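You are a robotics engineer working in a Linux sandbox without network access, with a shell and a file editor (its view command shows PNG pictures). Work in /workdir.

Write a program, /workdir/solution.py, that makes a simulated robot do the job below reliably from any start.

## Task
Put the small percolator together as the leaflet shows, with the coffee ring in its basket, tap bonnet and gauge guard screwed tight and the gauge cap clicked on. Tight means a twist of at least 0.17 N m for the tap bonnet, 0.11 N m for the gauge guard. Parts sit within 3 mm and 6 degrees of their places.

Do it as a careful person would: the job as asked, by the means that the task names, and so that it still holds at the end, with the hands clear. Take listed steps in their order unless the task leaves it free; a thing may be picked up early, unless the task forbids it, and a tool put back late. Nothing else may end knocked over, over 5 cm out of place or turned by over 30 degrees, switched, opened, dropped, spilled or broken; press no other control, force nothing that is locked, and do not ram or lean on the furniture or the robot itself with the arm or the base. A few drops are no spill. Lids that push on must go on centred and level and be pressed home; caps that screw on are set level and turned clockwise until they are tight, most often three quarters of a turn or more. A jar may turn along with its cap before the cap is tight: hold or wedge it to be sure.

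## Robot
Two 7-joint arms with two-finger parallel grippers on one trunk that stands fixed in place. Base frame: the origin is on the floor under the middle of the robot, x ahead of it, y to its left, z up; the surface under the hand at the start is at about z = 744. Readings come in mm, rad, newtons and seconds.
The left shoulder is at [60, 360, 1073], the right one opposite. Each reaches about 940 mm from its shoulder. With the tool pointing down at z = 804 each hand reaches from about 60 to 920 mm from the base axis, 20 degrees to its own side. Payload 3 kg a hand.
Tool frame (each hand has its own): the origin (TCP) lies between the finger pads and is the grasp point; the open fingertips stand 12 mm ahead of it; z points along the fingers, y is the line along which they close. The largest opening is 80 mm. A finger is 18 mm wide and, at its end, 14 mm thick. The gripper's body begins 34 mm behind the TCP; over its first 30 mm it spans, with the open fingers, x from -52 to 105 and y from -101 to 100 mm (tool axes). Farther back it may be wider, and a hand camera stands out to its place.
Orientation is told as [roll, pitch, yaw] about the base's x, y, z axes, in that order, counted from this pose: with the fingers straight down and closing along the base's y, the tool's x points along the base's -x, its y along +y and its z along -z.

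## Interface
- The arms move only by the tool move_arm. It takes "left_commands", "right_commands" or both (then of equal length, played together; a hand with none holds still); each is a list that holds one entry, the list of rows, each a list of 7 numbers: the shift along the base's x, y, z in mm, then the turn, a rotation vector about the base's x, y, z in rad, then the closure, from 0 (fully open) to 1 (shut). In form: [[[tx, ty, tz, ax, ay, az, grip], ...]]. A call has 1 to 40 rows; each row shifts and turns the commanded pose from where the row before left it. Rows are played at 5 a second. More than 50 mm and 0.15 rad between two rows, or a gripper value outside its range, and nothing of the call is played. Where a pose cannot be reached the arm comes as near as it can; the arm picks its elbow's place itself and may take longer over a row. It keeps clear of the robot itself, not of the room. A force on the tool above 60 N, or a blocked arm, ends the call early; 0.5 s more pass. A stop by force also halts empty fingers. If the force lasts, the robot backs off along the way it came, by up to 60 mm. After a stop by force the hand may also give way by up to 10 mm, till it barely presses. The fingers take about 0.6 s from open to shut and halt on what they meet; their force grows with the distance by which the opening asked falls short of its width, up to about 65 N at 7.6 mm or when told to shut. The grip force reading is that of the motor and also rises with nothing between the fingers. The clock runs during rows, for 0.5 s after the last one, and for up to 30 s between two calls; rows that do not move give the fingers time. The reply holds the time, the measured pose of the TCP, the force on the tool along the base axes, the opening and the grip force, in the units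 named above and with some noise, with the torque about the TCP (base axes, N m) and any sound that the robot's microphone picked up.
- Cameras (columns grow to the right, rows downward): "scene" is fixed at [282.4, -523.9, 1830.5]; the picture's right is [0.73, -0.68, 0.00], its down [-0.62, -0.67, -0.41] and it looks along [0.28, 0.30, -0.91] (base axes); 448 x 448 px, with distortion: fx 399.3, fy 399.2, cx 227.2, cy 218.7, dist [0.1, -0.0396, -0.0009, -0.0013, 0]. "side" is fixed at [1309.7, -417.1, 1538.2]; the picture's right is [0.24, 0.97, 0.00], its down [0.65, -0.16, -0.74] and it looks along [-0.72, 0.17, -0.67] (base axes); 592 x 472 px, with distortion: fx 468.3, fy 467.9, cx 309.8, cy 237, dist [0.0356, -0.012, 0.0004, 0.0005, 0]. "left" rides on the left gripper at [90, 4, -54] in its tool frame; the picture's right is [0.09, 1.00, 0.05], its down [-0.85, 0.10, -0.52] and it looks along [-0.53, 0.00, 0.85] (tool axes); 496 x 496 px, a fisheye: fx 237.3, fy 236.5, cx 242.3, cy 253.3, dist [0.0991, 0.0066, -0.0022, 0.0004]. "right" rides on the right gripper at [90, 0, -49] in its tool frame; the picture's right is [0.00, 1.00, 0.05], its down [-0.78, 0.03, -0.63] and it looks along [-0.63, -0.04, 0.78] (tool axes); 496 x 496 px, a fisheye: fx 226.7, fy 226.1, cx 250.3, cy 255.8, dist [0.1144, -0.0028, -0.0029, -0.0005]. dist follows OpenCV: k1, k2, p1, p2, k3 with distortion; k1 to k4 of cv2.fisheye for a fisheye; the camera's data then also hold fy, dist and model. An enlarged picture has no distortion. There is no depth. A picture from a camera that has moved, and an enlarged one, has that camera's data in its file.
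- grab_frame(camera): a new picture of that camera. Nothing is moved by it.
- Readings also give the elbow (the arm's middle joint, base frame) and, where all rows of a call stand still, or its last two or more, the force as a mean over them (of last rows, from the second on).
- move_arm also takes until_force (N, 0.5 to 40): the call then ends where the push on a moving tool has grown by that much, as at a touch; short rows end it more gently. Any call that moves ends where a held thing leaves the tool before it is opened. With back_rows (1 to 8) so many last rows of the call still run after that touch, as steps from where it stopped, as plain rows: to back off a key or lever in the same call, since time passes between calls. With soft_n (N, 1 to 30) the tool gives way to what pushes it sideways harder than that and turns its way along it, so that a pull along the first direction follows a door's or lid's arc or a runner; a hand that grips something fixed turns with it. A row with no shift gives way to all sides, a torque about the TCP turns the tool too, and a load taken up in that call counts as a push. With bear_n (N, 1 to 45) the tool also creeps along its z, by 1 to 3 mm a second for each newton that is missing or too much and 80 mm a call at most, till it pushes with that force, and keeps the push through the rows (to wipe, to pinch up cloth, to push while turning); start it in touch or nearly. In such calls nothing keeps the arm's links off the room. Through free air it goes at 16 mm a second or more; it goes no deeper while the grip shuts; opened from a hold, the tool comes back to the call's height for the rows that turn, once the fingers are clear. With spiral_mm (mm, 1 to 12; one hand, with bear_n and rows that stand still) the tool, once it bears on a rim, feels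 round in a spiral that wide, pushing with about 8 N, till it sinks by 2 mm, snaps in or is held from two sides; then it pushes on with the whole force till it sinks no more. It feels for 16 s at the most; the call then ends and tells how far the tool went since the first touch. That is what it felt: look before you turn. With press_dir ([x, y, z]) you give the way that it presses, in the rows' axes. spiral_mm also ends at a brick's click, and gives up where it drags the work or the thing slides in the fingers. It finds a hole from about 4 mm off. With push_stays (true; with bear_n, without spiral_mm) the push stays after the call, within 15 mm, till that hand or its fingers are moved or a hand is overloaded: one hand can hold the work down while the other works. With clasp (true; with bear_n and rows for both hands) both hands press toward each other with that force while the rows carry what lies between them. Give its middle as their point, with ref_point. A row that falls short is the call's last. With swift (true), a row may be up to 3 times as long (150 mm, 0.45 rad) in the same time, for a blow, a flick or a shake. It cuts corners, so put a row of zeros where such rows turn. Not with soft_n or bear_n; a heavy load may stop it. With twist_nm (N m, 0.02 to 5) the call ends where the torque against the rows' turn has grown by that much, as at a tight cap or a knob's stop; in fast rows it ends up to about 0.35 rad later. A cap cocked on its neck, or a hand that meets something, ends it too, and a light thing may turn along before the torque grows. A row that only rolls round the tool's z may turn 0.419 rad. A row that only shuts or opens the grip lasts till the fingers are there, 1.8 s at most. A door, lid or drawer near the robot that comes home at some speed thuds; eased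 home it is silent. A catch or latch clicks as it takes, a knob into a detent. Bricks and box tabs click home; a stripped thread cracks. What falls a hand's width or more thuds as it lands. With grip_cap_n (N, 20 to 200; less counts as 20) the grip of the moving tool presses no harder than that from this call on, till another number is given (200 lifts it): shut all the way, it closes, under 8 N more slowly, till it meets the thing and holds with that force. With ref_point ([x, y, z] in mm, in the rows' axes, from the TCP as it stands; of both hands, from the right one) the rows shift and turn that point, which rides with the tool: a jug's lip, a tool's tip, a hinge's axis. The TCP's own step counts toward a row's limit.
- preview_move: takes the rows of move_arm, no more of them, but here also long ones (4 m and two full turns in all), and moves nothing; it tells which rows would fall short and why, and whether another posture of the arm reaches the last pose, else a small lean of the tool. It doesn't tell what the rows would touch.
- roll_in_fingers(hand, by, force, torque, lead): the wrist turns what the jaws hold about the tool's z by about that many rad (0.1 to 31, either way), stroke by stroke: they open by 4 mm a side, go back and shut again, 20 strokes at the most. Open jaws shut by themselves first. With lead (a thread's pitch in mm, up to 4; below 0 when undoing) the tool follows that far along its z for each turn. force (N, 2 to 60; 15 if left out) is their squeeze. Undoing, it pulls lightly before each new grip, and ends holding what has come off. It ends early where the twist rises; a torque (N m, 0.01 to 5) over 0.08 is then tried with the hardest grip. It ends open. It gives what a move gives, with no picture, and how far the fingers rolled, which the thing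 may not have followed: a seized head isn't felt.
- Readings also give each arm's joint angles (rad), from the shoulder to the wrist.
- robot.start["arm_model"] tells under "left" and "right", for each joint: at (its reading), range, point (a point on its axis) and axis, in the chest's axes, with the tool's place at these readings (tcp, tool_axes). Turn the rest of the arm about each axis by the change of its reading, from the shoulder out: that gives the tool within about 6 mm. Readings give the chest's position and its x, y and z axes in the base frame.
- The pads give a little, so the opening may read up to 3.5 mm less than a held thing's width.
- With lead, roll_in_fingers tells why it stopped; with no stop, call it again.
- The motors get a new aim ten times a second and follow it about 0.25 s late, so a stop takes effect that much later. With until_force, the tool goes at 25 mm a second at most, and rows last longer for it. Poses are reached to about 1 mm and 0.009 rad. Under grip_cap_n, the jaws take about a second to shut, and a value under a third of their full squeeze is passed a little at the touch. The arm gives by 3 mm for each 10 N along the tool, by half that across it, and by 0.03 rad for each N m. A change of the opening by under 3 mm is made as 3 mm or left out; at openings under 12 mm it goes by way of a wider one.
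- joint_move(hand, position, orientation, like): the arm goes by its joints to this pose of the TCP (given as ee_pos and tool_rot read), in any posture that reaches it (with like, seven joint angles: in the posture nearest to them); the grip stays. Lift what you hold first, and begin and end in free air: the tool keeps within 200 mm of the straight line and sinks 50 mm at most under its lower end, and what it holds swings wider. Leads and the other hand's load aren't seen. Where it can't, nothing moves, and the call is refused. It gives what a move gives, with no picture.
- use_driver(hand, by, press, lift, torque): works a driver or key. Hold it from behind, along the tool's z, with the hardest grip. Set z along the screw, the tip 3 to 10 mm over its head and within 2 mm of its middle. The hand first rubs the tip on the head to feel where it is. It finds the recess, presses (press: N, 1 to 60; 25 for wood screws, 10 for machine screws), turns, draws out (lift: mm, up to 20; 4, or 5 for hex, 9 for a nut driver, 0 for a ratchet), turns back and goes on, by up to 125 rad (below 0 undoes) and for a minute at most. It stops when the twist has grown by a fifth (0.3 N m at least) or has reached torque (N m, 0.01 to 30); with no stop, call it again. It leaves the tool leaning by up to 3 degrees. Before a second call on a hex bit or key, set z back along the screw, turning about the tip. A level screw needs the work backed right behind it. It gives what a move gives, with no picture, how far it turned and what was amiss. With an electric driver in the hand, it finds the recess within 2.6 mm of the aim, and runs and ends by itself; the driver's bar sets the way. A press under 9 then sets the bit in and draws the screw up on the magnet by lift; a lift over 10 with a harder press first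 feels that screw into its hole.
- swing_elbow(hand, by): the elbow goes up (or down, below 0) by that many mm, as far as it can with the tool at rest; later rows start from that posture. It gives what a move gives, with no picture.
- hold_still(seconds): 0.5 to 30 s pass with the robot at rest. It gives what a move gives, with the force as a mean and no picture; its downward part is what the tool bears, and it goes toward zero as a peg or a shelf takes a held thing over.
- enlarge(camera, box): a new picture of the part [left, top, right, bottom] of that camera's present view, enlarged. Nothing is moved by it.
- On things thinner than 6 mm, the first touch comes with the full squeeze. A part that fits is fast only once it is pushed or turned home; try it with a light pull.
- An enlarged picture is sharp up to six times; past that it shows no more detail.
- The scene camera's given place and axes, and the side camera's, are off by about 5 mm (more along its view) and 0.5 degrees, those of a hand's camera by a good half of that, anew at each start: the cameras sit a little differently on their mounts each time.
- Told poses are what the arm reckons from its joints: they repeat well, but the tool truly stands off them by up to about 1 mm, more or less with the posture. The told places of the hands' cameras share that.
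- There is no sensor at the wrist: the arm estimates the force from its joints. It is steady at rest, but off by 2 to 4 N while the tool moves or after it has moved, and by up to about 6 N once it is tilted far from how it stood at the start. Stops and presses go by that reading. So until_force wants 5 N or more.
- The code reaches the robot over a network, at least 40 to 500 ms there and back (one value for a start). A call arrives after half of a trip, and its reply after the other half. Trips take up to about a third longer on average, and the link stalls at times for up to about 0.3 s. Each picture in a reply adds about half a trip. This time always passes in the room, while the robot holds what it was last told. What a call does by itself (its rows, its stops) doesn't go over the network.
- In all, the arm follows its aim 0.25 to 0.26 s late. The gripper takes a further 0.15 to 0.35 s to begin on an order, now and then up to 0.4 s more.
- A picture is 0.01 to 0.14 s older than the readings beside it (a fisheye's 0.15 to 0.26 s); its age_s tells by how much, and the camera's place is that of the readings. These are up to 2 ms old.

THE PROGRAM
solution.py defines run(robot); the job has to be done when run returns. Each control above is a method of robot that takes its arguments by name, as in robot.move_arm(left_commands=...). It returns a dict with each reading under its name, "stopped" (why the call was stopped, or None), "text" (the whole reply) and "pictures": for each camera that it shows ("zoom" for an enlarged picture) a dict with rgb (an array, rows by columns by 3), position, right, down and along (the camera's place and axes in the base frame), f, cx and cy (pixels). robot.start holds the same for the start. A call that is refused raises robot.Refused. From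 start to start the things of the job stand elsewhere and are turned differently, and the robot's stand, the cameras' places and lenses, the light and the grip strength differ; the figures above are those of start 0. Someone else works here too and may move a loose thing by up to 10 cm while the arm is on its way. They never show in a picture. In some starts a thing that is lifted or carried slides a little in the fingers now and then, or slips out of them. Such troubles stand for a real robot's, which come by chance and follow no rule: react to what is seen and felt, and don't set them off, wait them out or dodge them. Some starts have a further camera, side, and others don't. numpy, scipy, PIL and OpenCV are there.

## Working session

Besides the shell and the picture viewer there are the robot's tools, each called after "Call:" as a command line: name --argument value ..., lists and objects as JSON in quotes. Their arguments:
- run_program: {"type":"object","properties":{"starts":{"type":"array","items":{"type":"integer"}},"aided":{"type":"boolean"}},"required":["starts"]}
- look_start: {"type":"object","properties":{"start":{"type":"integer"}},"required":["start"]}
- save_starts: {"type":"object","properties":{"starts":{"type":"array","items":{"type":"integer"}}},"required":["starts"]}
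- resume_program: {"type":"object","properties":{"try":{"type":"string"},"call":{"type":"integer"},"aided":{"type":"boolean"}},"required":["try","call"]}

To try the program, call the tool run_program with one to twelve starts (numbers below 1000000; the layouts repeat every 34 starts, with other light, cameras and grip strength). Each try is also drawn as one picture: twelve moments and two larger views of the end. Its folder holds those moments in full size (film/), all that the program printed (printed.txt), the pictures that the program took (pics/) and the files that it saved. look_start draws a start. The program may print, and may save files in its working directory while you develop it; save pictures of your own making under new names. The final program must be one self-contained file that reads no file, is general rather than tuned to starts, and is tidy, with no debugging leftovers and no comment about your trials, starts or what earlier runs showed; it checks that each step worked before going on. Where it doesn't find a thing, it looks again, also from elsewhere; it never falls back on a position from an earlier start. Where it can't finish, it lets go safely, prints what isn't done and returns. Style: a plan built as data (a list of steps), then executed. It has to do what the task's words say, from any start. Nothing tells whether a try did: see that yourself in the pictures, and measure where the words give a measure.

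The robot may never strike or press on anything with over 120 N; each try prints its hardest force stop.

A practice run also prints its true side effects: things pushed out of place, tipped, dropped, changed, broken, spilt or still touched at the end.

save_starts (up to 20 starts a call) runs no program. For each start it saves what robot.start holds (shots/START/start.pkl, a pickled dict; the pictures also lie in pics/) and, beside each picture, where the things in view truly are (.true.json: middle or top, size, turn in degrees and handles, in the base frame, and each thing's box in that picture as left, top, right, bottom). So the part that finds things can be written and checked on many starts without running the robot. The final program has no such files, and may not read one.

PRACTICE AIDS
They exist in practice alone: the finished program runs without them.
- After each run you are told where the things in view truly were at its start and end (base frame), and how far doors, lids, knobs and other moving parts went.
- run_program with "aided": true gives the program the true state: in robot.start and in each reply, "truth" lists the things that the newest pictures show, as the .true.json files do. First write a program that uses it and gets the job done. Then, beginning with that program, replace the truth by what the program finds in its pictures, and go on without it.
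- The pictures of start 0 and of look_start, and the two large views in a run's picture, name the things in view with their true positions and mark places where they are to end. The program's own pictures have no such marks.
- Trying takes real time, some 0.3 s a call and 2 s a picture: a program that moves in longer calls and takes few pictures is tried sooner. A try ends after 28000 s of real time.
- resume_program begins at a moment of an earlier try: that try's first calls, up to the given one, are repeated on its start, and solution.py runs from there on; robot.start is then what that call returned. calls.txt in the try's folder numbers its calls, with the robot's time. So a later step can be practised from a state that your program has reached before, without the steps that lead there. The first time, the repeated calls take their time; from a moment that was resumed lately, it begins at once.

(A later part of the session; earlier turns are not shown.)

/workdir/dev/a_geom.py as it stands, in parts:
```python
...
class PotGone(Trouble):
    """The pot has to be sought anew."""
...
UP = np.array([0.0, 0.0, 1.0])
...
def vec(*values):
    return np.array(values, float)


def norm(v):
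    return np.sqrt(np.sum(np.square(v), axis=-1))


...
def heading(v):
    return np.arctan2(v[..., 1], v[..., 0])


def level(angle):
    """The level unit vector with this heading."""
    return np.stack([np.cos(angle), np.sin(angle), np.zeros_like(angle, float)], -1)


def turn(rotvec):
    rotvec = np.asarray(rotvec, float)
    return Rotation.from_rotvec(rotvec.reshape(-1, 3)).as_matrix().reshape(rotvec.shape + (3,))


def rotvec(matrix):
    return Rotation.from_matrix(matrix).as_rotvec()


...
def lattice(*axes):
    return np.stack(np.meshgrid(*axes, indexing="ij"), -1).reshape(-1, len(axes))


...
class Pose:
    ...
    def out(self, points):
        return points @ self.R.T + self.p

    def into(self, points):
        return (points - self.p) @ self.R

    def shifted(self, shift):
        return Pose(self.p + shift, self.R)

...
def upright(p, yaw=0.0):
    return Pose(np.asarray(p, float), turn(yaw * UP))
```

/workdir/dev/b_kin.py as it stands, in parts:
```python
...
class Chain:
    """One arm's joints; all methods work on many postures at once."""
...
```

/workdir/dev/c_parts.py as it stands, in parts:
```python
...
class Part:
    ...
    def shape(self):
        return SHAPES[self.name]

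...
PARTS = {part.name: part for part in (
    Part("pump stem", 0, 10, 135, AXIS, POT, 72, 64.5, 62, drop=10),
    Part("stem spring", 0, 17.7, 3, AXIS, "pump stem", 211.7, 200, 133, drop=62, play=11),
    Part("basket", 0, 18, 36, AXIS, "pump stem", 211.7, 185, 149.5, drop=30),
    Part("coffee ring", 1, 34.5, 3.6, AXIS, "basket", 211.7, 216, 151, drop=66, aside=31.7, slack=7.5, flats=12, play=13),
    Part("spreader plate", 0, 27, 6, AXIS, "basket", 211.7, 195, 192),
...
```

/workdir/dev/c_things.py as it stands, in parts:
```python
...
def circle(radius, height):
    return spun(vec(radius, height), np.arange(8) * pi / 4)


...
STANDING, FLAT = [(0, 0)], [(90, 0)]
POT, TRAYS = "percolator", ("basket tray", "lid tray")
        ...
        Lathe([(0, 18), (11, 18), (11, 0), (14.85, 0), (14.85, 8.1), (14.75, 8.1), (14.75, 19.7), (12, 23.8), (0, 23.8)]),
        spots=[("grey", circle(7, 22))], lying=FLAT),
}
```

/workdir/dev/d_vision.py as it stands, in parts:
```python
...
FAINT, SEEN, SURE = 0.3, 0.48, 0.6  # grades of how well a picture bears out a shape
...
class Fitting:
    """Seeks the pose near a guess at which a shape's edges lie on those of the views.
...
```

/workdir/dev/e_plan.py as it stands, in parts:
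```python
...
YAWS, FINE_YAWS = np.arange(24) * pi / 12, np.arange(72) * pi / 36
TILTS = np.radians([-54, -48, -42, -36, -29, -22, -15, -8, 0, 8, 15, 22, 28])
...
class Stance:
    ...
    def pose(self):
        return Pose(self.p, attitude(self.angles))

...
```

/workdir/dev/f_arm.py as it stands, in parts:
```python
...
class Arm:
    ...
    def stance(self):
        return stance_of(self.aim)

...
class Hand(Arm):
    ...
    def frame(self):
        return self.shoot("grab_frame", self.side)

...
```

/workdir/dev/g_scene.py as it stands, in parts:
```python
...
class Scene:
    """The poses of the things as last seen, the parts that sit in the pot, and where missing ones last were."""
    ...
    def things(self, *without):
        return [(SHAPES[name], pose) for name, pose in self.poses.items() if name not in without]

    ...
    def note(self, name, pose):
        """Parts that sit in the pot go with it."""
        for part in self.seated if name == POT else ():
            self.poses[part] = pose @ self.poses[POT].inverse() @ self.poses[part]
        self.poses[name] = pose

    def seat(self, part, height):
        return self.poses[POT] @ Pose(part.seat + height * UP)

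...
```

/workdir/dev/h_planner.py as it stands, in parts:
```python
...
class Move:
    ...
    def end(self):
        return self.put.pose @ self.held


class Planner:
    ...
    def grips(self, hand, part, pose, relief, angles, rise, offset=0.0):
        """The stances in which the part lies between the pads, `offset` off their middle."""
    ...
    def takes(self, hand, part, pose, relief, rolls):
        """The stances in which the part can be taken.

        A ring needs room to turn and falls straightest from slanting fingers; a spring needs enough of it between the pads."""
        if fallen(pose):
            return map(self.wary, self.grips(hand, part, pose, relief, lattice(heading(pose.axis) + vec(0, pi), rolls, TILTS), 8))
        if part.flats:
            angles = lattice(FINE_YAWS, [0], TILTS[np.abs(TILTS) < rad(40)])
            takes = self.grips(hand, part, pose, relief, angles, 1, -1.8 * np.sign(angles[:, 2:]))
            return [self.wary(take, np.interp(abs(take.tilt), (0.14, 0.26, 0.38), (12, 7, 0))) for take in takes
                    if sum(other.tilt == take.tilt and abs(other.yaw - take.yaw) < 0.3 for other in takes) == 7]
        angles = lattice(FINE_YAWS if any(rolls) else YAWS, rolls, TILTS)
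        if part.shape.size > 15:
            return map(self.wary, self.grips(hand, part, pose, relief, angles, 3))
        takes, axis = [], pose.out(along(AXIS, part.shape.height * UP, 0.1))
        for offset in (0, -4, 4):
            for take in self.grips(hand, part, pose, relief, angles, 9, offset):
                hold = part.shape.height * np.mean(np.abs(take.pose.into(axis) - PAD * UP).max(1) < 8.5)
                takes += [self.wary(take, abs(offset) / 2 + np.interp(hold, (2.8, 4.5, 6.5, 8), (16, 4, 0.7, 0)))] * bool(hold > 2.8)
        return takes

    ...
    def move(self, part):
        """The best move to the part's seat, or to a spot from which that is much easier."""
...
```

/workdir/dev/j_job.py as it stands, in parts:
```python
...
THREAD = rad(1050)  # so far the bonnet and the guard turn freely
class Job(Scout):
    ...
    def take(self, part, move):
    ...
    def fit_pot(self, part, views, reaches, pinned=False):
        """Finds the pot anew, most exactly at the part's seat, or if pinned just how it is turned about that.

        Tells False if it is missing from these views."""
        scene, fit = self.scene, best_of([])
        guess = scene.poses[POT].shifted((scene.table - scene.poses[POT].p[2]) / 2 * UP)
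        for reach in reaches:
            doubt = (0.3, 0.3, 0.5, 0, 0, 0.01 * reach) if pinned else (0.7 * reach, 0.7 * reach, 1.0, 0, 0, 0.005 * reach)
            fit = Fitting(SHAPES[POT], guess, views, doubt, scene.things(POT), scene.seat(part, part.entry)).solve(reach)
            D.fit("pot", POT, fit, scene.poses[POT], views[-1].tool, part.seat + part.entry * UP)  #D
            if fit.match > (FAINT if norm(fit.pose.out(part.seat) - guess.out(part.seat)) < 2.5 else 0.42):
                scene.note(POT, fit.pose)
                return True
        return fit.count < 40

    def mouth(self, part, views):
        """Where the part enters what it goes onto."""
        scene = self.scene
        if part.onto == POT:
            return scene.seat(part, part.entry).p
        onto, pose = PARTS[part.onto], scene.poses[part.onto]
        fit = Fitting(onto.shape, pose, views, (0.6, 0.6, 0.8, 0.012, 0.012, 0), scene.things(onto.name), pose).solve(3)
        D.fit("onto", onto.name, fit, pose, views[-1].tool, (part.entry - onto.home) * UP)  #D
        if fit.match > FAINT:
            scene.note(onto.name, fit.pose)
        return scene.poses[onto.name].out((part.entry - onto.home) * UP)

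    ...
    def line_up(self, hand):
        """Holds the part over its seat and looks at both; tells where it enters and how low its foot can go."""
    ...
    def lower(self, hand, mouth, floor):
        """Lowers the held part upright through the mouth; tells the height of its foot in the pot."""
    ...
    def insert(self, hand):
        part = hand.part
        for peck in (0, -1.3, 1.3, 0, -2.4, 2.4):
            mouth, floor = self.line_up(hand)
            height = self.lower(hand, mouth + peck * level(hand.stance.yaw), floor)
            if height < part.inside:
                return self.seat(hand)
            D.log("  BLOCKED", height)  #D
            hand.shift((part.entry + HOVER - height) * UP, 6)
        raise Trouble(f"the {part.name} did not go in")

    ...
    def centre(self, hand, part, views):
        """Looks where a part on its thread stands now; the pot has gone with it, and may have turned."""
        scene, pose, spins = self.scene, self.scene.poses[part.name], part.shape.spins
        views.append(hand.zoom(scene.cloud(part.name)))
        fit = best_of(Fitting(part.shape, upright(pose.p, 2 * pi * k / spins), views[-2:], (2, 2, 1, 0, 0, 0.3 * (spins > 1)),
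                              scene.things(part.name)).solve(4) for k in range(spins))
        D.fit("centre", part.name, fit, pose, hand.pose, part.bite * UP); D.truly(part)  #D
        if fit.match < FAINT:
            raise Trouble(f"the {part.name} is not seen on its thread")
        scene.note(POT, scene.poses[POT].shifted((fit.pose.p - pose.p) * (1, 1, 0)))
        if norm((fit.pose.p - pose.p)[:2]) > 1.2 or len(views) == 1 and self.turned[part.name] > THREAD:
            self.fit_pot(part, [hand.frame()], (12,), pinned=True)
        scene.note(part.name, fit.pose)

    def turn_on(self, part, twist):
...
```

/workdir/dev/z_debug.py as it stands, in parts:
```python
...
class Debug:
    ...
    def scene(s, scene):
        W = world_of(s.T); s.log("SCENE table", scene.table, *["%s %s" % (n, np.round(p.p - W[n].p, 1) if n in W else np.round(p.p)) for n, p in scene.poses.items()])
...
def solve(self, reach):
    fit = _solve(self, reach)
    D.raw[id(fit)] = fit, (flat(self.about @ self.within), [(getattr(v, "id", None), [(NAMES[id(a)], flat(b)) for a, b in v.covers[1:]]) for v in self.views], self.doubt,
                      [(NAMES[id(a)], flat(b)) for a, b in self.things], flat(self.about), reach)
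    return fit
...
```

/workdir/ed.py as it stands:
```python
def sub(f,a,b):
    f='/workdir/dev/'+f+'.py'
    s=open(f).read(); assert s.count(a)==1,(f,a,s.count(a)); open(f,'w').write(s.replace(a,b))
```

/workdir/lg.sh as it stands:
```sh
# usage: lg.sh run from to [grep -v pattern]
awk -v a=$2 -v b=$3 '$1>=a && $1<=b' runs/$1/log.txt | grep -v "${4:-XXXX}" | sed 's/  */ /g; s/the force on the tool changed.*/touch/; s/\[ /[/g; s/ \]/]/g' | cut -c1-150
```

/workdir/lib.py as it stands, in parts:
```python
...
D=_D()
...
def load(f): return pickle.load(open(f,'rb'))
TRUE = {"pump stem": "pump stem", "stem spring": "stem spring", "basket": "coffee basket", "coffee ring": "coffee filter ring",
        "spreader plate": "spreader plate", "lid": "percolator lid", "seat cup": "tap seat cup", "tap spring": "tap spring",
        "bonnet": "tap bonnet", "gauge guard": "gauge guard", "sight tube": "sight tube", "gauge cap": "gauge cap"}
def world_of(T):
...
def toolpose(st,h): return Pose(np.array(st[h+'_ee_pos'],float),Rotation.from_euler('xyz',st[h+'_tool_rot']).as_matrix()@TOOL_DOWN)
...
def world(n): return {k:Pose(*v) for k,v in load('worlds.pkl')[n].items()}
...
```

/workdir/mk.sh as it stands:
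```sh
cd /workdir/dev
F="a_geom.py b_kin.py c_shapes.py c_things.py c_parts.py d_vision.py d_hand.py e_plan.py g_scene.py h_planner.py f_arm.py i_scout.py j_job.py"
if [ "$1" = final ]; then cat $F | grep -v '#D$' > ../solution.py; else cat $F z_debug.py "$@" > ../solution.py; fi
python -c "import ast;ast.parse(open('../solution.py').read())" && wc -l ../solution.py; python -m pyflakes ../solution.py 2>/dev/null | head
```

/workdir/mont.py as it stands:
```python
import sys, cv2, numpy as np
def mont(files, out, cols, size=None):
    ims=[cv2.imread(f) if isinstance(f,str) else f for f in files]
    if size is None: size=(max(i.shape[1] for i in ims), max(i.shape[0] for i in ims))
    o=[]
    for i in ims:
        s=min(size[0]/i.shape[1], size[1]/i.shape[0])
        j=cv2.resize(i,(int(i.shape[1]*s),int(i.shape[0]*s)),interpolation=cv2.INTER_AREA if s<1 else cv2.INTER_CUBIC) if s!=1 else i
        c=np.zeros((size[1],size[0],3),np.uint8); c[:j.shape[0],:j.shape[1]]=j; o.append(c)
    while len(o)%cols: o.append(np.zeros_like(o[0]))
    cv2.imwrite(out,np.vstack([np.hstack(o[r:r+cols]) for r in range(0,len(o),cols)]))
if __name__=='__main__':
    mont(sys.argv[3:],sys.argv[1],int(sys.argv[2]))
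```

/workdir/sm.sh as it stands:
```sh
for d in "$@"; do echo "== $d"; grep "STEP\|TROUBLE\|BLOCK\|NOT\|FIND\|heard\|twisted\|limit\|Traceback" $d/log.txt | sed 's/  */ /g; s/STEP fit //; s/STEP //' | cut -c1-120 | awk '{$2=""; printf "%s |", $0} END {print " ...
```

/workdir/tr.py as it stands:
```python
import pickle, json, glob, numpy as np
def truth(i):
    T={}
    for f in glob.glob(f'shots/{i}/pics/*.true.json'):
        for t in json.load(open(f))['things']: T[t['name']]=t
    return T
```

```bash
cd /workdir; sh sm.sh runs/035_start*; grep -h "FACING" runs/035_start*/log.txt
```

```text
== runs/035_start10
0  survey |52  FIND seat cup [682.96 124.79 748.72] 300 |55  pump stem |82  stem spring |107  basket |128  TROUBLE the basket cannot reach its place as it lies in the fingers |165  coffee ring |204  spreader plate |229  lid |257  seat cup |286  twisted [-15. 15.] to 73.49 F [-0.9 2.6 6.9] gap 3.2 |290  tap spring |314  bonnet |335  TROUBLE the bonnet cannot reach its place as it lies in the fingers |371  screw bonnet 0.17 |487  gauge guard |514  screw gauge guard 0.11 |604  sight tube |625  gauge cap |636  TROUBLE the right arm was held up on its way (stopped in row 4 (right hand): the held thing left the tool; the |638  FIND gauge cap [ 502.6 -475. 800.6] 180.0 |661  > move_arm None heard: snap |
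== runs/035_start11
0  survey |64  FIND pump stem [705.72 6.91 742.8 ] 300 |122  FIND gauge cap [ 602.29 -588.27 742.8 ] 300 |125  pump stem |148  stem spring |199  basket |222  coffee ring |266  spreader plate |301  lid |320  BLOCKED 222.25 |337  seat cup |358  twisted [-15. 15.] to 72.57 F [ 0.3 -1.2 4.2] gap 4.0 |362  tap spring |393  bonnet |416  screw bonnet 0.17 |509  gauge guard |543  screw gauge guard 0.11 |624  sight tube |645  gauge cap |666  > move_arm None heard: snap |
== runs/035_start15
0  survey |33  pump stem |55  stem spring |82  basket |105  coffee ring |146  spreader plate |174  lid |204  seat cup |231  twisted [-15. 15.] to 73.84 F [-3.4 1.8 7.3] gap 3.9 |235  tap spring |262  bonnet |293  screw bonnet 0.17 |379  gauge guard |404  screw gauge guard 0.11 |499  sight tube |522  gauge cap |546  > move_arm None heard: snap |
== runs/035_start17
0  survey |52  FIND tap spring [615.33 185.06 741.89] 300 |55  pump stem |78  stem spring |102  basket |127  coffee ring |166  spreader plate |190  lid |218  seat cup |245  twisted [-15. 15.] to 72.79 F [-1.5 0.4 8.5] gap 4.5 |249  tap spring |275  bonnet |299  screw bonnet 0.17 |390  gauge guard |417  screw gauge guard 0.11 |505  sight tube |526  gauge cap |547  > move_arm None heard: snap |
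== runs/035_start25
0  survey |27  pump stem |49  stem spring |94  basket |125  coffee ring |163  spreader plate |186  lid |213  seat cup |237  twisted [-15. 15.] to 70.44 F [ 1.4 -0.5 2.6] gap 4.8 |241  tap spring |303  bonnet |317  TROUBLE the right arm was held up on its way (stopped in row 5 (right hand): the held thing left the tool; the |319  FIND bonnet [659.8 -1.7 903.1] 180.0 |345  screw bonnet 0.17 |450  gauge guard |473  screw gauge guard 0.11 |563  sight tube |587  gauge cap |610  > move_arm None heard: snap |
== runs/035_start39
0  survey |61  FIND pump stem [625.55 151.58 730.42] 300 |67  pump stem |90  stem spring |118  basket |142  coffee ring |187  spreader plate |216  lid |247  seat cup |274  twisted [-15. 15.] to 74.05 F [-1.5 1.5 5.9] gap 4.6 |280  NOT SEATED |290  twisted [-15. 15.] to 74.87 F [-0.1 -2.7 7.4] gap 3.5 |294  tap spring |319  bonnet |341  screw bonnet 0.17 |446  gauge guard |471  screw gauge guard 0.11 |587  sight tube |608  gauge cap |631  > move_arm None heard: snap |
== runs/035_start43
0  survey |49  FIND bonnet [651.54 -48.95 734.98] 300 |54  pump stem |77  stem spring |101  basket |127  coffee ring |166  spreader plate |191  lid |218  seat cup |243  twisted [-15. 15.] to 73.72 F [0.2 0.2 5.1] gap 4.0 |247  tap spring |269  BLOCKED 110.09 |278  BLOCKED 110.61 |287  BLOCKED 110.36 |299  bonnet |346  screw bonnet 0.17 |439  gauge guard |460  screw gauge guard 0.11 |543  sight tube |564  gauge cap |586  > move_arm None heard: snap |
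== runs/035_start93
0  survey |39  pump stem |65  stem spring |109  basket |138  coffee ring |176  spreader plate |188  TROUBLE the right arm was held up on its way (stopped in row 5 (right hand): the held thing left the tool; the |190  FIND spreader plate [684.7 -25.4 886.1] 180.0 |206  > move_arm stopped in row 6 (right hand): the held thing left the tool; the commanded pose is now the measured |206  TROUBLE the right arm was held up on its way (stopped in row 6 (right hand): the held thing left the tool; the |208  FIND spreader plate [694.9 -46.6 925.3] 180.0 |236  lid |263  seat cup |286  twisted [-15. 15.] to 73.41 F [-0.7 1.1 3. ] gap 4.2 |290  tap spring |351  BLOCKED 109.83 |360  BLOCKED 110.97 |372  bonnet |399  screw bonnet 0.17 |512  gauge guard |533  screw gauge guard 0.11 |618  sight tube |640  gauge cap |663  > move_arm None heard: snap |669  NOT SEATED |684  NOT SEATED |699  NOT SEATED |714  NOT SEATED |729  NOT SEATED |744  NOT SEATED |759  NOT SEATED |774  NOT SEATED |789  NOT SEATED |804  NOT SEATED |
 188  326   FACING -1.16 [35.6, 34.7, 35.6, 36.1]
 250  384   FACING -1.03 [34.7, 35.6, 35.6, 34.7]
 131  180   FACING -2.47 [35.2, 34.3, 35.4, 35.4]
 150  212   FACING -0.43 [34.7, 35.2, 35.5, 34.2]
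 148  277   FACING -0.6 [34.8, 34.5, 35.7, 35.4]
 172  211   FACING -0.79 [35.7, 35.4, 34.2, 35.4]
 150  227   FACING 2.1 [35.1, 35.3, 34.4, 34.0]
 160  252   FACING -1.57 [34.8, 34.8, 35.4, 35.4]
```

```bash
cd /workdir && sh lg.sh 035_start93 600 686 "refine\|suspect\|travel\|plan\|examine" | cut -c1-130
```

```text
 601 955 stroke 75 grip 0 F [1.4 -0.1 0.7] T -0.14 twist 0.02
 604 962 stroke 15 grip 28 F [-2.9 -1.7 0.9] T 0.04 twist 0.07
 605 962 centre gauge guard m 0.90 s 0.52 d [-0.4 -0.5 -0.] lean 0.0 err [-0.7 0. 0.6] #266
 605 962 TRUE [1.63 -0.36 82.5] tilt 0 yaw -108.0 pot [766.55 -271.54 734.] -38.0
 606 962 pot percolator m 0.00 s 0.00 d [-0. -0. 0.4] lean 0.0 err [-0.8 -1.3 0.1] #267
 609 968 stroke 15 grip 28 F [0.8 -0.4 -0.1] T 0.45 twist 0.51
 610 968 centre gauge guard m 0.90 s 0.52 d [-0. 0.2 -0.1] lean 0.0 err [-0.7 0.2 0.5] #268
 610 968 TRUE [1.63 -0.36 82.5] tilt 0 yaw -120.0 pot [766.55 -271.54 734.] -38.0
 611 968 pot percolator m 0.00 s 0.00 d [-0. -0. 0.4] lean 0.0 err [-0.8 -1.1 0.1] #269
 614 973 stroke 7 grip 28 F [-2.1 -0.9 1.] T 0.33 twist 0.24
 616 974 centre gauge guard m 0.83 s 0.79 d [0.6 0.3 0.1] lean 0.0 err [-0.7 -0.1 0.6] #270
 616 974 TRUE [0.22 -0.19 82.5] tilt 0 yaw -120.0 pot [766.55 -272.54 734.] -38.0
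 617 974 pot percolator m 0.42 s 0.02 d [-0. -0. 0.4] lean 0.0 err [-1.1 -0. 0.1] #271
 618 974 pot percolator m 0.00 s 0.00 d [-0. 0. 0.2] lean 0.0 err [-1.1 -0. 0.3] #272
 618 974 inspect gauge guard m 0.84 s 0.78 d [-0.1 -0.5 0.5] lean 0.2 err [-0.5 0.3 0.6] #273
 618 974 off [0.44 0.24 0.47] 0.21
 618 974 TRUE [0.22 -0.19 82.5] tilt 0 yaw -120.0 pot [766.55 -272.54 734.] -38.0
 618 974 STEP fit sight tube
 625 983 at sight tube m 0.83 s 0.92 d [0.2 0. -0.1] lean 0.0 err [-0.4 -0.2 -0.1] #278
 626 985 shut gap 11.7 miss [0.13 -0.06 -0.]
 627 985 held sight tube m 0.76 s 1.00 d [1.1 -0. 0.2] lean 0.2 err [0.5 0. -0.4] #279
 630 989 held sight tube m 0.70 s 1.00 d [0. 0. 0.] lean 0.2 err [-0.1 -0.4 -0.2] #280
 632 989 pot percolator m 0.52 s 0.09 d [0.4 -0.7 0.1] lean 0.0 err [-0.7 -0.6 0.2] #281
 634 991 held sight tube m 0.68 s 1.00 d [-0. 0. -0.] lean 0.3 err [0. -0. -0.4] #282
 634 991 pot percolator m 0.68 s 0.05 d [-0.2 0.1 -0.4] lean 0.0 err [-0.9 -0.5 -0.2] #283
 634 991 onto gauge guard m 0.69 s 0.93 d [0.2 0.2 0.] lean 0.2 err [-0.4 -0.4 0.3] #284
 636 1002 lowered to 89.65 floor 88.0 off [0.54 -0.41] F [-0.9 0.6 1.8]
 637 1002 TRUE [0.22 -0.19 90.5] tilt 0 yaw -66.0 pot [766.55 -272.54 734.] -38.0
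 640 1005 pot percolator m 0.00 s 0.00 d [0. 0. 0.4] lean 0.0 err [-0.9 -0.5 0.2] #285
 640 1005 inspect sight tube m 0.71 s 0.27 d [0. 0. -0.3] lean 0.2 err [-0.7 0.3 -0.4] #286
 640 1005 off [-0.03 0. -0.28] 0.19
 640 1005 TRUE [0.22 -0.19 90.5] tilt 0 yaw -66.0 pot [766.55 -272.54 734.] -38.0
 640 1005 STEP fit gauge cap
 649 1017 at gauge cap m 0.91 s 0.84 d [-0.1 -0.1 0.1] lean 0.0 err [-0.3 0.2 0.] #292
 650 1019 shut gap 29.1 miss [-0.55 -0.77 -0.]
 651 1019 held gauge cap m 0.86 s 0.83 d [0.1 0. -0.1] lean 0.1 err [0.1 0.2 -0.1] #293
 654 1025 held gauge cap m 0.89 s 1.00 d [0.2 -0. -0.1] lean 0.3 err [-0.2 -0.1 -0.] #294
 656 1025 pot percolator m 0.63 s 0.05 d [1.4 -3.9 0.3] lean 0.0 err [0.5 -4.4 0.2] #295
 658 1027 held gauge cap m 0.86 s 1.00 d [0. -0. -0.1] lean 0.2 err [-0.1 -0.3 -0.5] #296
 658 1027 pot percolator m 0.00 s 0.00 d [0. 0. 0.2] lean 0.0 err [0.5 -4.4 0.4] #297
 658 1027 onto gauge guard m 0.76 s 0.52 d [-1.6 4.1 -0.1] lean 0.6 err [-0.6 -0.2 0.5] #298
 659 1032 lowered to 199.98 floor 198.5 off [0.25 -0.25] F [-0.1 -0.1 0.9]
 660 1032 held gauge cap m 0.87 s 0.61 d [0. 0. 0.] lean 0.2 err [-0.4 -0.1 0.3] #299
 660 1032 TRUE [0.22 -0.19 200.] tilt 0 yaw -46.0 pot [766.55 -272.54 734.] -38.0
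 661 1035 pressed 18 short -0.96 F [-3.2 -1.3 17.7] gap 29.1
 662 1037 pressed 28 short -1.86 F [-2.6 -3.3 27.4] gap 29.1
 663 1040 > move_arm None heard: snap
 663 1040 pressed 36 short -3.86 F [-1.2 -5.1 36.2] gap 29.1
 667 1044 pot percolator m 0.00 s 0.00 d [0. 0. 0.2] lean 0.0 err [-0.1 -6.1 0.4] #300
 667 1044 inspect gauge cap m 0.92 s 0.90 d [3.7 2.7 -2.5] lean 0.1 err [0.2 -0.7 -0.3] #301
 667 1044 off [-4.39 1.25 -2.47] 0.06
 667 1044 TRUE [1.2 -0.25 199.] tilt 0 yaw -46.0 pot [766.15 -272.24 734.] -37.0
 669 1045 pot percolator m 0.00 s 0.00 d [0. 0. 0.2] lean 0.0 err [-0.1 -6.1 0.4] #302
 669 1045 inspect gauge cap m 0.92 s 1.00 d [3.8 2.8 -2.5] lean 0.0 err [0.3 -0.7 -0.4] #303
 669 1045 off [-4.5 1.33 -2.54] 0.03
 669 1045 TRUE [1.2 -0.25 199.] tilt 0 yaw -46.0 pot [766.15 -272.24 734.] -37.0
 669 1045 NOT SEATED
 675 1052 at gauge cap m 0.90 s 0.94 d [-0.3 0. 0.5] lean 0.0 err [0.3 -0.4 0.3] #306
 676 1053 shut gap 29.1 miss [-0.14 0.42 0.]
 677 1053 held gauge cap m 0.88 s 0.62 d [0.2 0. -0.] lean 0.1 err [0.9 -0.4 0.1] #307
 678 1056 pressed 18 short -2.09 F [-2.9 -0.6 17.6] gap 29.1
 682 1060 pot percolator m 0.00 s 0.00 d [0. 0. 0.2] lean 0.0 err [-0.1 -6.1 0.4] #308
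 682 1060 inspect gauge cap m 0.94 s 0.92 d [3.8 2.7 -2.3] lean 0.0 err [0.3 -0.7 -0.1] #309
 682 1060 off [-4.46 1.41 -2.27] 0.04
 682 1060 TRUE [1.2 -0.25 199.] tilt 0 yaw -46.0 pot [766.15 -272.24 734.] -37.0
 684 1062 pot percolator m 0.00 s 0.00 d [0. 0. 0.2] lean 0.0 err [-0.1 -6.1 0.4] #310
 684 1062 inspect gauge cap m 0.90 s 1.00 d [3.8 3. -2.1] lean 0.1 err [0.3 -0.4 0.1] #311
 684 1062 off [-4.67 1.17 -2.09] 0.12
 684 1062 TRUE [1.2 -0.25 199.] tilt 0 yaw -46.0 pot [766.15 -272.24 734.] -37.0
 684 1062 NOT SEATED
```

```bash
cd /workdir && sh lg.sh 035_start43 243 299 "refine\|suspect\|travel\|plan\|examine" | cut -c1-130
```

```text
 243 385 twisted [-15. 15.] to 73.72 F [0.2 0.2 5.1] gap 4.0
 244 385 TRUE [0.58 0.99 74.] tilt 1 yaw 15.0 pot [719.25 -348.67 734.] -73.0
 247 389 pot percolator m 0.71 s 0.47 d [-0.8 -0.1 0.6] lean 0.0 err [-1.3 -0.9 0.7] #147
 247 389 inspect seat cup m 0.67 s 0.36 d [0.1 -0.2 -0.3] lean 0.3 err [-0.6 -0.2 0.3] #148
 247 389 off [-0.04 0.18 -0.33] 0.29
 247 389 TRUE [0.58 0.99 74.] tilt 1 yaw 15.0 pot [719.25 -348.67 734.] -73.0
 247 389 STEP fit tap spring
 257 406 at tap spring m 0.80 s 0.80 d [-0.2 0.1 0.2] lean 0.0 err [0.1 -0.3 -0.5] #154
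 258 409 shut gap 14.9 miss [-0.02 0.07 -0.]
 259 409 held tap spring m 0.70 s 0.72 d [-0.2 -0. -0.] lean 0.7 err [-0.1 -0.5 -0.4] #155
 263 417 held tap spring m 0.77 s 1.00 d [0.1 -0. 0.] lean 0.2 err [0.4 -0.7 0.4] #156
 265 417 pot percolator m 0.64 s 0.88 d [0.2 0.3 0.4] lean 0.0 err [-1.1 -0.6 1.1] #157
 267 420 held tap spring m 0.62 s 1.00 d [0.3 -0.1 -0.1] lean 0.4 err [0.6 0.1 -0.6] #158
 267 420 pot percolator m 0.64 s 0.50 d [0.6 0. -0.9] lean 0.0 err [-0.5 -0.6 0.1] #159
 267 420 onto seat cup m 0.69 s 0.43 d [1. -0.1 -0.2] lean 0.5 err [1.1 0.1 -0.4] #160
 268 423 > move_arm stopped in row 10 (right hand): touch
 268 423 lowered to 110.04 floor 97.6 off [0.13 0.54] F [0.2 -2.4 -0.2]
 269 423 held tap spring m 0.77 s 0.99 d [0. 0. 0.] lean 0.8 err [0.1 -0.3 0.3] #161
 269 423 TRUE [-0.67 0.33 110.] tilt 0 yaw 17.0 pot [719.25 -348.67 734.] -73.0
 269 423 BLOCKED 110.09
 272 426 held tap spring m 0.78 s 1.00 d [-0. -0. 0.] lean 0.4 err [0.1 -0.3 0.3] #162
 274 426 pot percolator m 0.63 s 0.89 d [-0.9 -0.2 0.6] lean 0.0 err [-1.4 -0.7 0.7] #163
 276 429 held tap spring m 0.63 s 1.00 d [0.2 -0. -0.1] lean 0.2 err [0.9 0.1 -0.1] #164
 276 429 pot percolator m 0.75 s 0.49 d [-0.3 0. 0.5] lean 0.0 err [-1.7 -0.7 1.2] #165
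 276 429 onto seat cup m 0.71 s 0.44 d [-0.4 -0. -0.2] lean 0.5 err [-0.5 -0. 0.5] #166
 277 433 > move_arm stopped in row 11 (right hand): touch
 277 433 lowered to 110.57 floor 97.65 off [0.26 -0.12] F [-0.4 -2.6 0.2]
 278 433 held tap spring m 0.77 s 0.99 d [0.1 0. 0.] lean 0.2 err [0.1 -0.5 0.4] #167
 278 433 TRUE [2.49 0.41 111.] tilt 2 yaw 17.0 pot [719.25 -348.67 734.] -73.0
 278 433 BLOCKED 110.61
 281 436 held tap spring m 0.77 s 1.00 d [-0.1 -0. 0.1] lean 0.5 err [-0.1 -0.1 0.3] #168
 283 436 pot percolator m 0.64 s 0.89 d [0.1 0.1 -0.2] lean 0.0 err [-1.6 -0.6 1.1] #169
 285 438 held tap spring m 0.62 s 1.00 d [0.3 0. -0.1] lean 0.1 err [0.4 -0.1 -0.2] #170
 285 438 pot percolator m 0.75 s 0.49 d [0.5 -0.1 -0.6] lean 0.0 err [-1.1 -0.7 0.4] #171
 285 438 onto seat cup m 0.71 s 0.42 d [0.5 -0. 0.] lean 0.7 err [-0.4 0.2 -0.3] #172
 286 442 > move_arm stopped in row 12 (right hand): touch
 286 442 lowered to 110.24 floor 97.63 off [0.41 -0.49] F [-0.9 0.1 -1.7]
 287 442 held tap spring m 0.77 s 0.99 d [-0.1 -0. 0.1] lean 0.2 err [0.9 -0.3 0.1] #173
 287 442 TRUE [-0.37 1.29 110.] tilt 1 yaw 18.0 pot [719.25 -348.67 734.] -73.0
 287 442 BLOCKED 110.36
 290 446 held tap spring m 0.79 s 1.00 d [-0.1 0. 0.] lean 0.6 err [0.4 -0.5 -0.6] #174
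 292 446 pot percolator m 0.65 s 0.89 d [-0.3 0.1 0.4] lean 0.0 err [-1.4 -0.5 0.8] #175
 294 448 held tap spring m 0.62 s 1.00 d [0.1 -0.1 -0.1] lean 0.5 err [0.8 0.1 -0.2] #176
 294 448 pot percolator m 0.77 s 0.50 d [0.1 -0. -0.2] lean 0.0 err [-1.3 -0.6 0.6] #177
 294 448 onto seat cup m 0.75 s 0.40 d [-0. -0. -0.] lean 0.7 err [-0.5 0.3 -0.1] #178
 295 453 lowered to 97.06 floor 97.73 off [0.64 0.3] F [0.3 -1.9 -0.8]
 296 453 held tap spring m 0.75 s 0.88 d [0.2 0.1 0.] lean 0.5 err [1. 0.3 -0.7] #179
 296 453 TRUE [0.58 0.99 98.] tilt 1 yaw 18.0 pot [719.25 -348.67 734.] -73.0
 299 457 pot percolator m 0.73 s 0.44 d [0.1 -0.1 -0.2] lean 0.0 err [-1.2 -0.7 0.4] #180
 299 457 inspect tap spring m 0.52 s 0.57 d [0.1 -0. -0.4] lean 0.1 err [-0.6 0.1 0.] #181
 299 457 off [-0.09 0.05 -0.37] 0.12
 299 457 TRUE [0.58 0.99 90.] tilt 1 yaw 18.0 pot [719.25 -348.67 734.] -73.0
 299 457 STEP fit bonnet
```

```bash
cd /workdir && sh lg.sh 035_start25 228 304 "refine\|suspect\|examine\|pot perc\|onto\|held" | cut -c1-130; echo; sh lg.sh 035_start39 268 294 "refine\|suspect\|examine\|travel" | cut -c1-130
```

```text
 229 404 travel right [689.73 -374.86 882.78] [45. -0. 23.]
 232 412 > move_arm stopped in row 15 (right hand): touch
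 232 412 lowered to 89.74 floor 71.5 off [0.9 -0.27] F [2.2 -1.1 0.]
 233 412 TRUE [-0. 0.63 91.] tilt 1 yaw -104.0 pot [770.15 -268.24 734.] -37.0
 237 436 twisted [-15. 15.] to 70.44 F [1.4 -0.5 2.6] gap 4.8
 238 436 TRUE [0.6 -0.17 74.] tilt 0 yaw -99.0 pot [770.15 -268.24 734.] -37.0
 241 439 inspect seat cup m 0.73 s 0.36 d [0.3 -0.3 -0.6] lean 0.1 err [-0.9 -0.3 0.6] #132
 241 439 off [0.06 0.39 -0.56] 0.13
 241 439 TRUE [0.8 1.23 74.] tilt 0 yaw -98.0 pot [770.15 -268.24 734.] -37.0
 241 439 STEP fit tap spring
 241 439 plan left RELAY [-75. 0. 15.] [-75. -0. 15.] 6.49
 242 457 travel left [680.32 165.15 919.2] [-75. 0. 15.]
 245 462 travel left [680.32 165.15 814.2] [-75. 0. 15.]
 248 465 plan left RELAY [-75. 0. 15.] [-75. 0. 15.] 3.6
 250 484 at tap spring m 0.71 s 1.00 d [-2. 0.1 1.9] lean 0.0 err [0.5 -0.5 0.7] #138
 252 488 shut gap 14.7 miss [-0.39 2. 0.]
 256 496 travel left [714.53 -35.27 799.89] [-75. -0. 16.]
 259 500 travel left [714.57 -35.08 785.03] [-75. -0. 16.]
 264 509 plan right direct [30. 0. 22.] [45. 0. 22.] 9.58
 269 521 travel right [714.8 -37.62 919.2] [30. 0. 22.]
 278 534 travel right [714.8 -37.62 814.2] [30. 0. 22.]
 282 537 plan right direct [30. 0. 22.] [45. 0. 22.] 5.93
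 284 544 at tap spring m 0.75 s 1.00 d [-1.3 0.1 1.2] lean 0.3 err [-0.5 0.3 0.9] #149
 285 547 shut gap 14.7 miss [-0.92 -1.06 0.]
 287 549 travel right [690.76 -374.34 912.83] [60. 0. 22.]
 296 558 travel right [690.54 -375.3 870.89] [60. -0. 22.]
 299 566 lowered to 97.61 floor 98.38 off [-0.04 -0.11] F [2.3 -0.7 -0.1]
 300 566 TRUE [-0. 0.63 98.] tilt 1 yaw -7.0 pot [770.15 -268.24 734.] -37.0
 303 570 inspect tap spring m 0.46 s 0.62 d [0.2 0.1 -0.4] lean 0.3 err [-0.7 -0.8 0.9] #158
 303 570 off [-0.22 0.08 -0.39] 0.29
 303 570 TRUE [-0. 0.63 90.] tilt 0 yaw -4.0 pot [770.15 -268.24 734.] -37.0
 303 570 STEP fit bonnet
 303 570 plan right direct [45. 0. 22.] [45. 0. 22.] 8.15
 304 573 travel right [649.71 116.09 919.2] [45. 0. 22.]

 268 346 held seat cup m 0.56 s 1.00 d [-0.1 -0. -0.] lean 0.2 err [-1.3 -0. 0.1] #157
 268 346 pot percolator m 0.52 s 0.59 d [-0.2 -0.1 0.2] lean 0.0 err [-2.4 0.8 1.3] #158
 269 350 > move_arm stopped in row 16 (left hand): touch
 269 350 lowered to 89.82 floor 71.5 off [-0.1 -0.09] F [-1.5 -1.6 2.4]
 270 350 held seat cup m 0.57 s 0.77 d [0.1 0.1 0.] lean 0.5 err [-0.5 -0.2 0.] #159
 270 350 TRUE [1.74 -0.71 91.] tilt 1 yaw -153.0 pot [617.15 -122.15 730.] -135.0
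 274 373 twisted [-15. 15.] to 74.05 F [-1.5 1.5 5.9] gap 4.6
 275 373 TRUE [1.74 -0.71 79.] tilt 7 yaw -164.0 pot [617.15 -122.15 730.] -135.0
 278 376 pot percolator m 0.60 s 0.46 d [-0.1 0.3 -0.1] lean 0.0 err [-2.5 1.1 1.2] #160
 278 376 inspect seat cup m 0.70 s 0.53 d [0.2 0. 3.7] lean 4.8 err [0. 0.8 -0.1] #161
 278 376 off [-0.15 -0.2 3.72] 4.82
 278 376 TRUE [1.74 -0.71 79.] tilt 7 yaw -164.0 pot [617.15 -122.15 730.] -135.0
 280 378 pot percolator m 0.54 s 0.46 d [0. -0.1 -0.] lean 0.0 err [-2.4 1. 1.1] #162
 280 378 inspect seat cup m 0.73 s 0.61 d [0.1 0.1 3.9] lean 5.9 err [-0.2 0.8 0.] #163
 280 378 off [0. -0.17 3.87] 5.86
 280 378 TRUE [1.74 -0.71 79.] tilt 7 yaw -164.0 pot [617.15 -122.15 730.] -135.0
 280 378 NOT SEATED
 280 378 plan left direct [-45. 0. 28.] [-45. 0. 22.] 6.83
 284 382 plan left direct [-45. 0. 28.] [-45. 0. 22.] 4.86
 286 385 at seat cup m 0.67 s 0.47 d [0.5 -0. -0.4] lean 5.9 err [-0.2 0.3 -0.4] #166
 287 388 shut gap 4.3 miss [0.03 -0.14 -0.]
 288 388 held seat cup m 0.43 s 0.39 d [0.3 0.3 0.2] lean 5.9 err [0.2 0.2 -0.4] #167
 290 398 twisted [-15. 15.] to 74.87 F [-0.1 -2.7 7.4] gap 3.5
 291 398 TRUE [0.33 -0.71 75.] tilt 4 yaw -160.0 pot [617.15 -121.15 730.] -135.0
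 294 401 pot percolator m 0.59 s 0.47 d [-0.5 0.1 -0.1] lean 0.0 err [-2.3 0.4 1.] #168
 294 401 inspect seat cup m 0.63 s 0.36 d [0.2 0.2 -0.7] lean 0.2 err [-1.4 1.3 -0.7] #169
 294 401 off [0.01 -0.25 -0.72] 0.21
 294 401 TRUE [0.33 -0.71 75.] tilt 4 yaw -160.0 pot [617.15 -121.15 730.] -135.0
 294 401 STEP fit tap spring
 294 401 plan left direct [0. 0. 22.] [-45. 0. 22.] 9.07
```

```bash
cd /workdir && cat > ck.py <<'EOF'
from lib import *
for d in sys.argv[1:]:
    views,fits=load(d+'/debug.pkl'); T={}; first=None
    for k in sorted(views):
        T.update({t['name']:t for t in views[k][4] or []})
        if first is None and 'small percolator' in T: first=world_of(T)[POT]
    W=world_of(T); o=[]
    for n,p in PARTS.items():
        e=W[POT].into(W[n].p)-p.seat-p.home*UP; t=T[TRUE[n]]['tilt']
        e=W[POT].into(vec(*T[TRUE[n]]['centre']))-p.seat-(p.home+p.shape.height/2)*UP
        if norm(e)>2.2 or t>1: o.append(f'{n} {e.round(1)} t{t}')
    print(d[5:],'pot',(W[POT].p-first.p).round(),np.degrees(rotvec(W[POT].R@first.R.T)[2]).round(),*o)
EOF
python3 ck.py runs/035_start*; sh lg.sh 035_start10 118 132 "refine\|suspect\|examine" | cut -c1-130;  sh lg.sh 035_start10 324 338 "refine\|suspect\|examine" | cut -c1-130; sh lg.sh 035_start11 314 334 "refine\|suspect\|examine\|travel" | cut -c1-130
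```

```text
035_start10 pot [-4.  0.  0.] 0.0 lid [ 2.2 -0.1  0.2] t0 seat cup [ 0.1 -0.   0.1] t3 tap spring [ 0.1 -0.   0.1] t3 sight tube [ 2.4 -0.2 -0.8] t0 gauge cap [ 1.4 -0.3 -1.9] t0
035_start11 pot [-8. -2.  0.] 0.0 gauge cap [ 2.  -0.7 -1.9] t0
035_start15 pot [ 0. -2.  0.] 0.0 gauge cap [ 1.4 -0.4 -1.9] t0
035_start17 pot [-2. -0.  0.] -1.0
035_start25 pot [-7. -7.  0.] -7.0 tap spring [-0.3  2.5  0.1] t0 gauge cap [ 1.   0.6 -1.9] t0
035_start39 pot [-2. -1.  0.] 5.0 seat cup [ 0.6 -1.2  1.1] t4 tap spring [  0.2 -14.6   1.1] t4 gauge cap [ 1.8 -1.1 -0.9] t0
035_start43 pot [-4. -6.  0.] -3.0 stem spring [ 2.3 -1.7 -0.9] t0
035_start93 pot [-4. -5.  0.] 0.0
 118 198 at basket m 0.72 s 0.89 d [-0. -0. 0.] lean 0.0 err [0.4 -0.1 1.1] #77
 119 201 shut gap 16.2 miss [-0.03 -0.68 0.]
 120 201 held basket m 0.72 s 0.85 d [-0.6 -0.1 -0.] lean 0.4 err [0.1 -0.1 1.2] #78
 121 203 travel left [676.7 -129.21 1060.16] [-225. 0. -22.]
 126 212 held basket m 0.71 s 0.84 d [-0.1 -0. -0.] lean 0.3 err [0.3 0.5 0.5] #79
 128 212 pot percolator m 0.45 s 0.58 d [-1.2 0.6 -0.3] lean 0.0 err [-0.1 1.4 0.3] #80
 128 212 TROUBLE the basket cannot reach its place as it lies in the fingers
 129 216 travel left [554.86 -67.8 843.63] [-60. 0. -21.]
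 132 223 held basket m 0.67 s 0.84 d [0.2 0. 0.] lean 0.3 err [-0.3 -0.8 0.3] #81
 132 223 travel left [554.79 -67.69 828.62] [-60. 0. -22.]
 325 584 plan left direct [-209. 0. 28.] [-150. -0. -75.] 19.02
 327 596 at bonnet m 0.65 s 0.99 d [0.5 -0.1 -0.3] lean 103.3 err [0.2 0.5 -0.3] #174
 328 599 shut gap 33.1 miss [-0.91 0.11 0.]
 329 599 held bonnet m 0.63 s 1.00 d [-0. -0.1 -0.1] lean 103.0 err [-0. 0. -0.3] #175
 330 602 travel left [596.95 -163.85 931.34] [-150. -0. -75.]
 333 608 held bonnet m 0.65 s 1.00 d [-1.1 -0. 0.] lean 7.4 err [-0.5 -0.3 0.2] #176
 335 608 pot percolator m 0.56 s 0.19 d [-0.9 -0.5 -0.4] lean 0.0 err [1.1 -1.6 0.3] #177
 335 608 TROUBLE the bonnet cannot reach its place as it lies in the fingers
 337 614 travel left [788.27 169.43 818.42] [-15. -0. 9.]
 314 482 held lid m 0.57 s 0.91 d [0. -0. -0.1] lean 0.1 err [-0.5 0.3 0.4] #199
 316 482 pot percolator m 0.82 s 0.11 d [-0.5 0.3 -2.4] lean 0.0 err [-0.7 0.2 -1.4] #200
 318 486 held lid m 0.54 s 0.92 d [-0. 0. -0.] lean 0.1 err [-0.8 -0. 0.5] #201
 318 486 pot percolator m 0.74 s 0.40 d [-0.1 0. 0.1] lean 0.0 err [-0.8 0.2 -1.3] #202
 319 491 > move_arm stopped in row 13 (right hand): touch
 319 491 lowered to 218.94 floor 215.0 off [-0.2 -0.54] F [-3. 2.8 1.3]
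 320 491 held lid m 0.52 s 0.91 d [1. 0.1 3.3] lean 1.9 err [-0.2 0.1 0.2] #203
 320 491 TRUE [-1.17 -0.72 220.5] tilt 2 yaw 3.0 pot [669.63 -266.94 742.] -124.0
 320 491 BLOCKED 222.25
 323 495 held lid m 0.51 s 0.92 d [0.1 -0. -0.] lean 0.3 err [-0.4 -0.6 0.] #204
 325 495 pot percolator m 0.87 s 0.11 d [-0.7 -0.1 0.2] lean 0.0 err [-0.6 0.2 -1.1] #205
 327 499 held lid m 0.57 s 0.92 d [-0.2 -0. 0.] lean 0.2 err [-0.3 0.3 0.1] #206
 327 499 pot percolator m 0.75 s 0.45 d [-0.3 -0. 0.1] lean 0.0 err [-0.9 0.2 -1.] #207
 328 504 lowered to 218.64 floor 215.0 off [0.38 0.29] F [-1. 1.3 5.9]
 329 504 held lid m 0.53 s 0.92 d [0.1 0. 0.1] lean 0.2 err [-0.1 0.2 0.2] #208
 329 504 TRUE [1.31 0.96 217.5] tilt 0 yaw 3.0 pot [669.63 -266.94 742.] -124.0
 330 507 pressed 18 short 1.06 F [-2.2 -0.7 17.5] gap 32.9
 331 510 pressed 28 short 0.97 F [-6.1 -1.5 28.] gap 32.9
 332 512 pressed 36 short 0.97 F [-8.3 -1.9 35.] gap 32.9
```

```bash
cd /workdir && grep -h -B1 "STEP fit tap spring" runs/0*/log.txt | grep TRUE | sed 's/.*tilt \([0-9]*\).*/\1/' | sort -n | uniq -c | tr '\n' ' '; python3 - <<'EOF'
from ed import sub
sub('j_job','''            if fit.match > (FAINT if norm(fit.pose.out(part.seat) - guess.out(part.seat)) < 2.5 else 0.42):
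                scene.note(POT, fit.pose)
                return True
        return fit.count < 40''','''            near = norm(fit.pose.out(part.seat) - guess.out(part.seat)) < 2.5
            if fit.match > (FAINT if near else 0.42) and (near or fit.sight > 0.1):
                scene.note(POT, fit.pose)
                return True
        return fit.sight < 0.1''')
sub('j_job','''        fit = Fitting(onto.shape, pose, views, (0.6, 0.6, 0.8, 0.012, 0.012, 0), scene.things(onto.name), pose).solve(3)
        D.fit("onto", onto.name, fit, pose, views[-1].tool, (part.entry - onto.home) * UP)  #D
        if fit.match > FAINT:
            scene.note(onto.name, fit.pose)
        return''','''        doubt = (2, 2, 0.8, 0.004, 0.004, 0) if onto.thread else (0.6, 0.6, 0.8, 0.012, 0.012, 0)
        fit = Fitting(onto.shape, pose, views, doubt, scene.things(onto.name), pose).solve(4)
        D.fit("onto", onto.name, fit, pose, views[-1].tool, (part.entry - onto.home) * UP)  #D
        if fit.match > FAINT:
            scene.note_with_pot(onto.name, fit.pose) if onto.thread else scene.note(onto.name, fit.pose)
        elif onto.thread:
            raise PotGone(f"the {onto.name} is not where it was")
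        return''')
sub('j_job','''        scene.note(POT, scene.poses[POT].shifted((fit.pose.p - pose.p) * (1, 1, 0)))
        if norm((fit.pose.p - pose.p)[:2]) > 1.2 or len(views) == 1 and self.turned[part.name] > THREAD:
            self.fit_pot(part, [hand.frame()], (12,), pinned=True)
        scene.note(part.name, fit.pose)
''','''        scene.note_with_pot(part.name, fit.pose)
        if norm((fit.pose.p - pose.p)[:2]) > 1.2 or len(views) == 1 and self.turned[part.name] > THREAD:
            self.fit_pot(part, [hand.frame()], (12,), pinned=True)
            scene.note(part.name, fit.pose)
''')
sub('g_scene','''    def seat(self, part, height):''','''    def note_with_pot(self, name, pose):
        """Notes a part that is fast on the pot, and so tells where the pot stands."""
        self.note(POT, self.poses[POT].shifted((pose.p - self.seat(PARTS[name], 0).p) * (1, 1, 0)))
        self.note(name, pose)

    def seat(self, part, height):''')
sub('j_job','''        for peck in (0, -1.3, 1.3, 0, -2.4, 2.4):
            mouth, floor = self.line_up(hand)
            height = self.lower(hand, mouth + peck * level(hand.stance.yaw), floor)''','''        for peck in ((0, 0), (-1.1, 0), (1.1, 0), (0, -0.9), (0, 0.9), (-2.2, 0), (2.2, 0)):
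            mouth, floor = self.line_up(hand)
            height = self.lower(hand, upright(mouth, hand.stance.yaw).out(vec(*peck, 0)), floor)''')
sub('c_things','''spots=[("grey", circle(7, 22))], lying=FLAT),''','''spots=[("grey", circle(7, 22))], lying=FLAT + [(180, 0)]),''')
sub('h_planner','''            return map(self.wary, self.grips(hand, part, pose, relief, lattice(heading(pose.axis) + vec(0, pi), rolls, TILTS), 8))''','''            yaws = YAWS if pose.lean > rad(155) else heading(pose.axis) + vec(0, pi)
            return map(self.wary, self.grips(hand, part, pose, relief, lattice(yaws, rolls, TILTS), 8))''')
EOF
sh mk.sh; cat > t35.py <<'EOF'
from lib import *
from types import SimpleNamespace as NS
for n in map(int,sys.argv[1:]):
    S=load(f'shots/{n}/start.pkl'); W=world(n); z=W[POT].p[2]
    sc=Scene(z); sc.poses=W
    H={h:NS(chain=Chain(S,h),aim=toolpose(S,h),side=h,offset=lambda s:99,bracket=Pose(vec(90,0,-50)),part=None) for h in('left','right')}
    P=Planner(list(H.values()),sc); t0=time.time()
    for s in list(PARTS.values())[:-1]: W[s.name]=sc.seat(s,s.home); sc.seated.append(s.name)
    s=PARTS['gauge cap']; W[s.name]=Pose(W[s.name].p+23.8*UP,turn(vec(0,pi,0))); txt=''
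    for k in range(4):
        m=P.move(s)
        if not m: txt+='NONE'; break
        txt+='%s %d>%d lean %d; '%(m.hand.side,np.degrees(m.take.tilt),np.degrees(m.put.tilt),np.degrees(m.end.lean))
        if m.direct: break
        W[s.name]=m.end
    print(n,txt,'%.0fs'%(time.time()-t0))
EOF
export OMP_NUM_THREADS=1 OPENBLAS_NUM_THREADS=1; python3 t35.py 0 1 2 3 4 5
```

```text
     10 0       8 1       1 2       2 4       1 6       1 9 2095 ../solution.py
0 NONE 13s
1 NONE 15s
2 NONE 12s
3 NONE 13s
4 NONE 12s
5 NONE 13s
```

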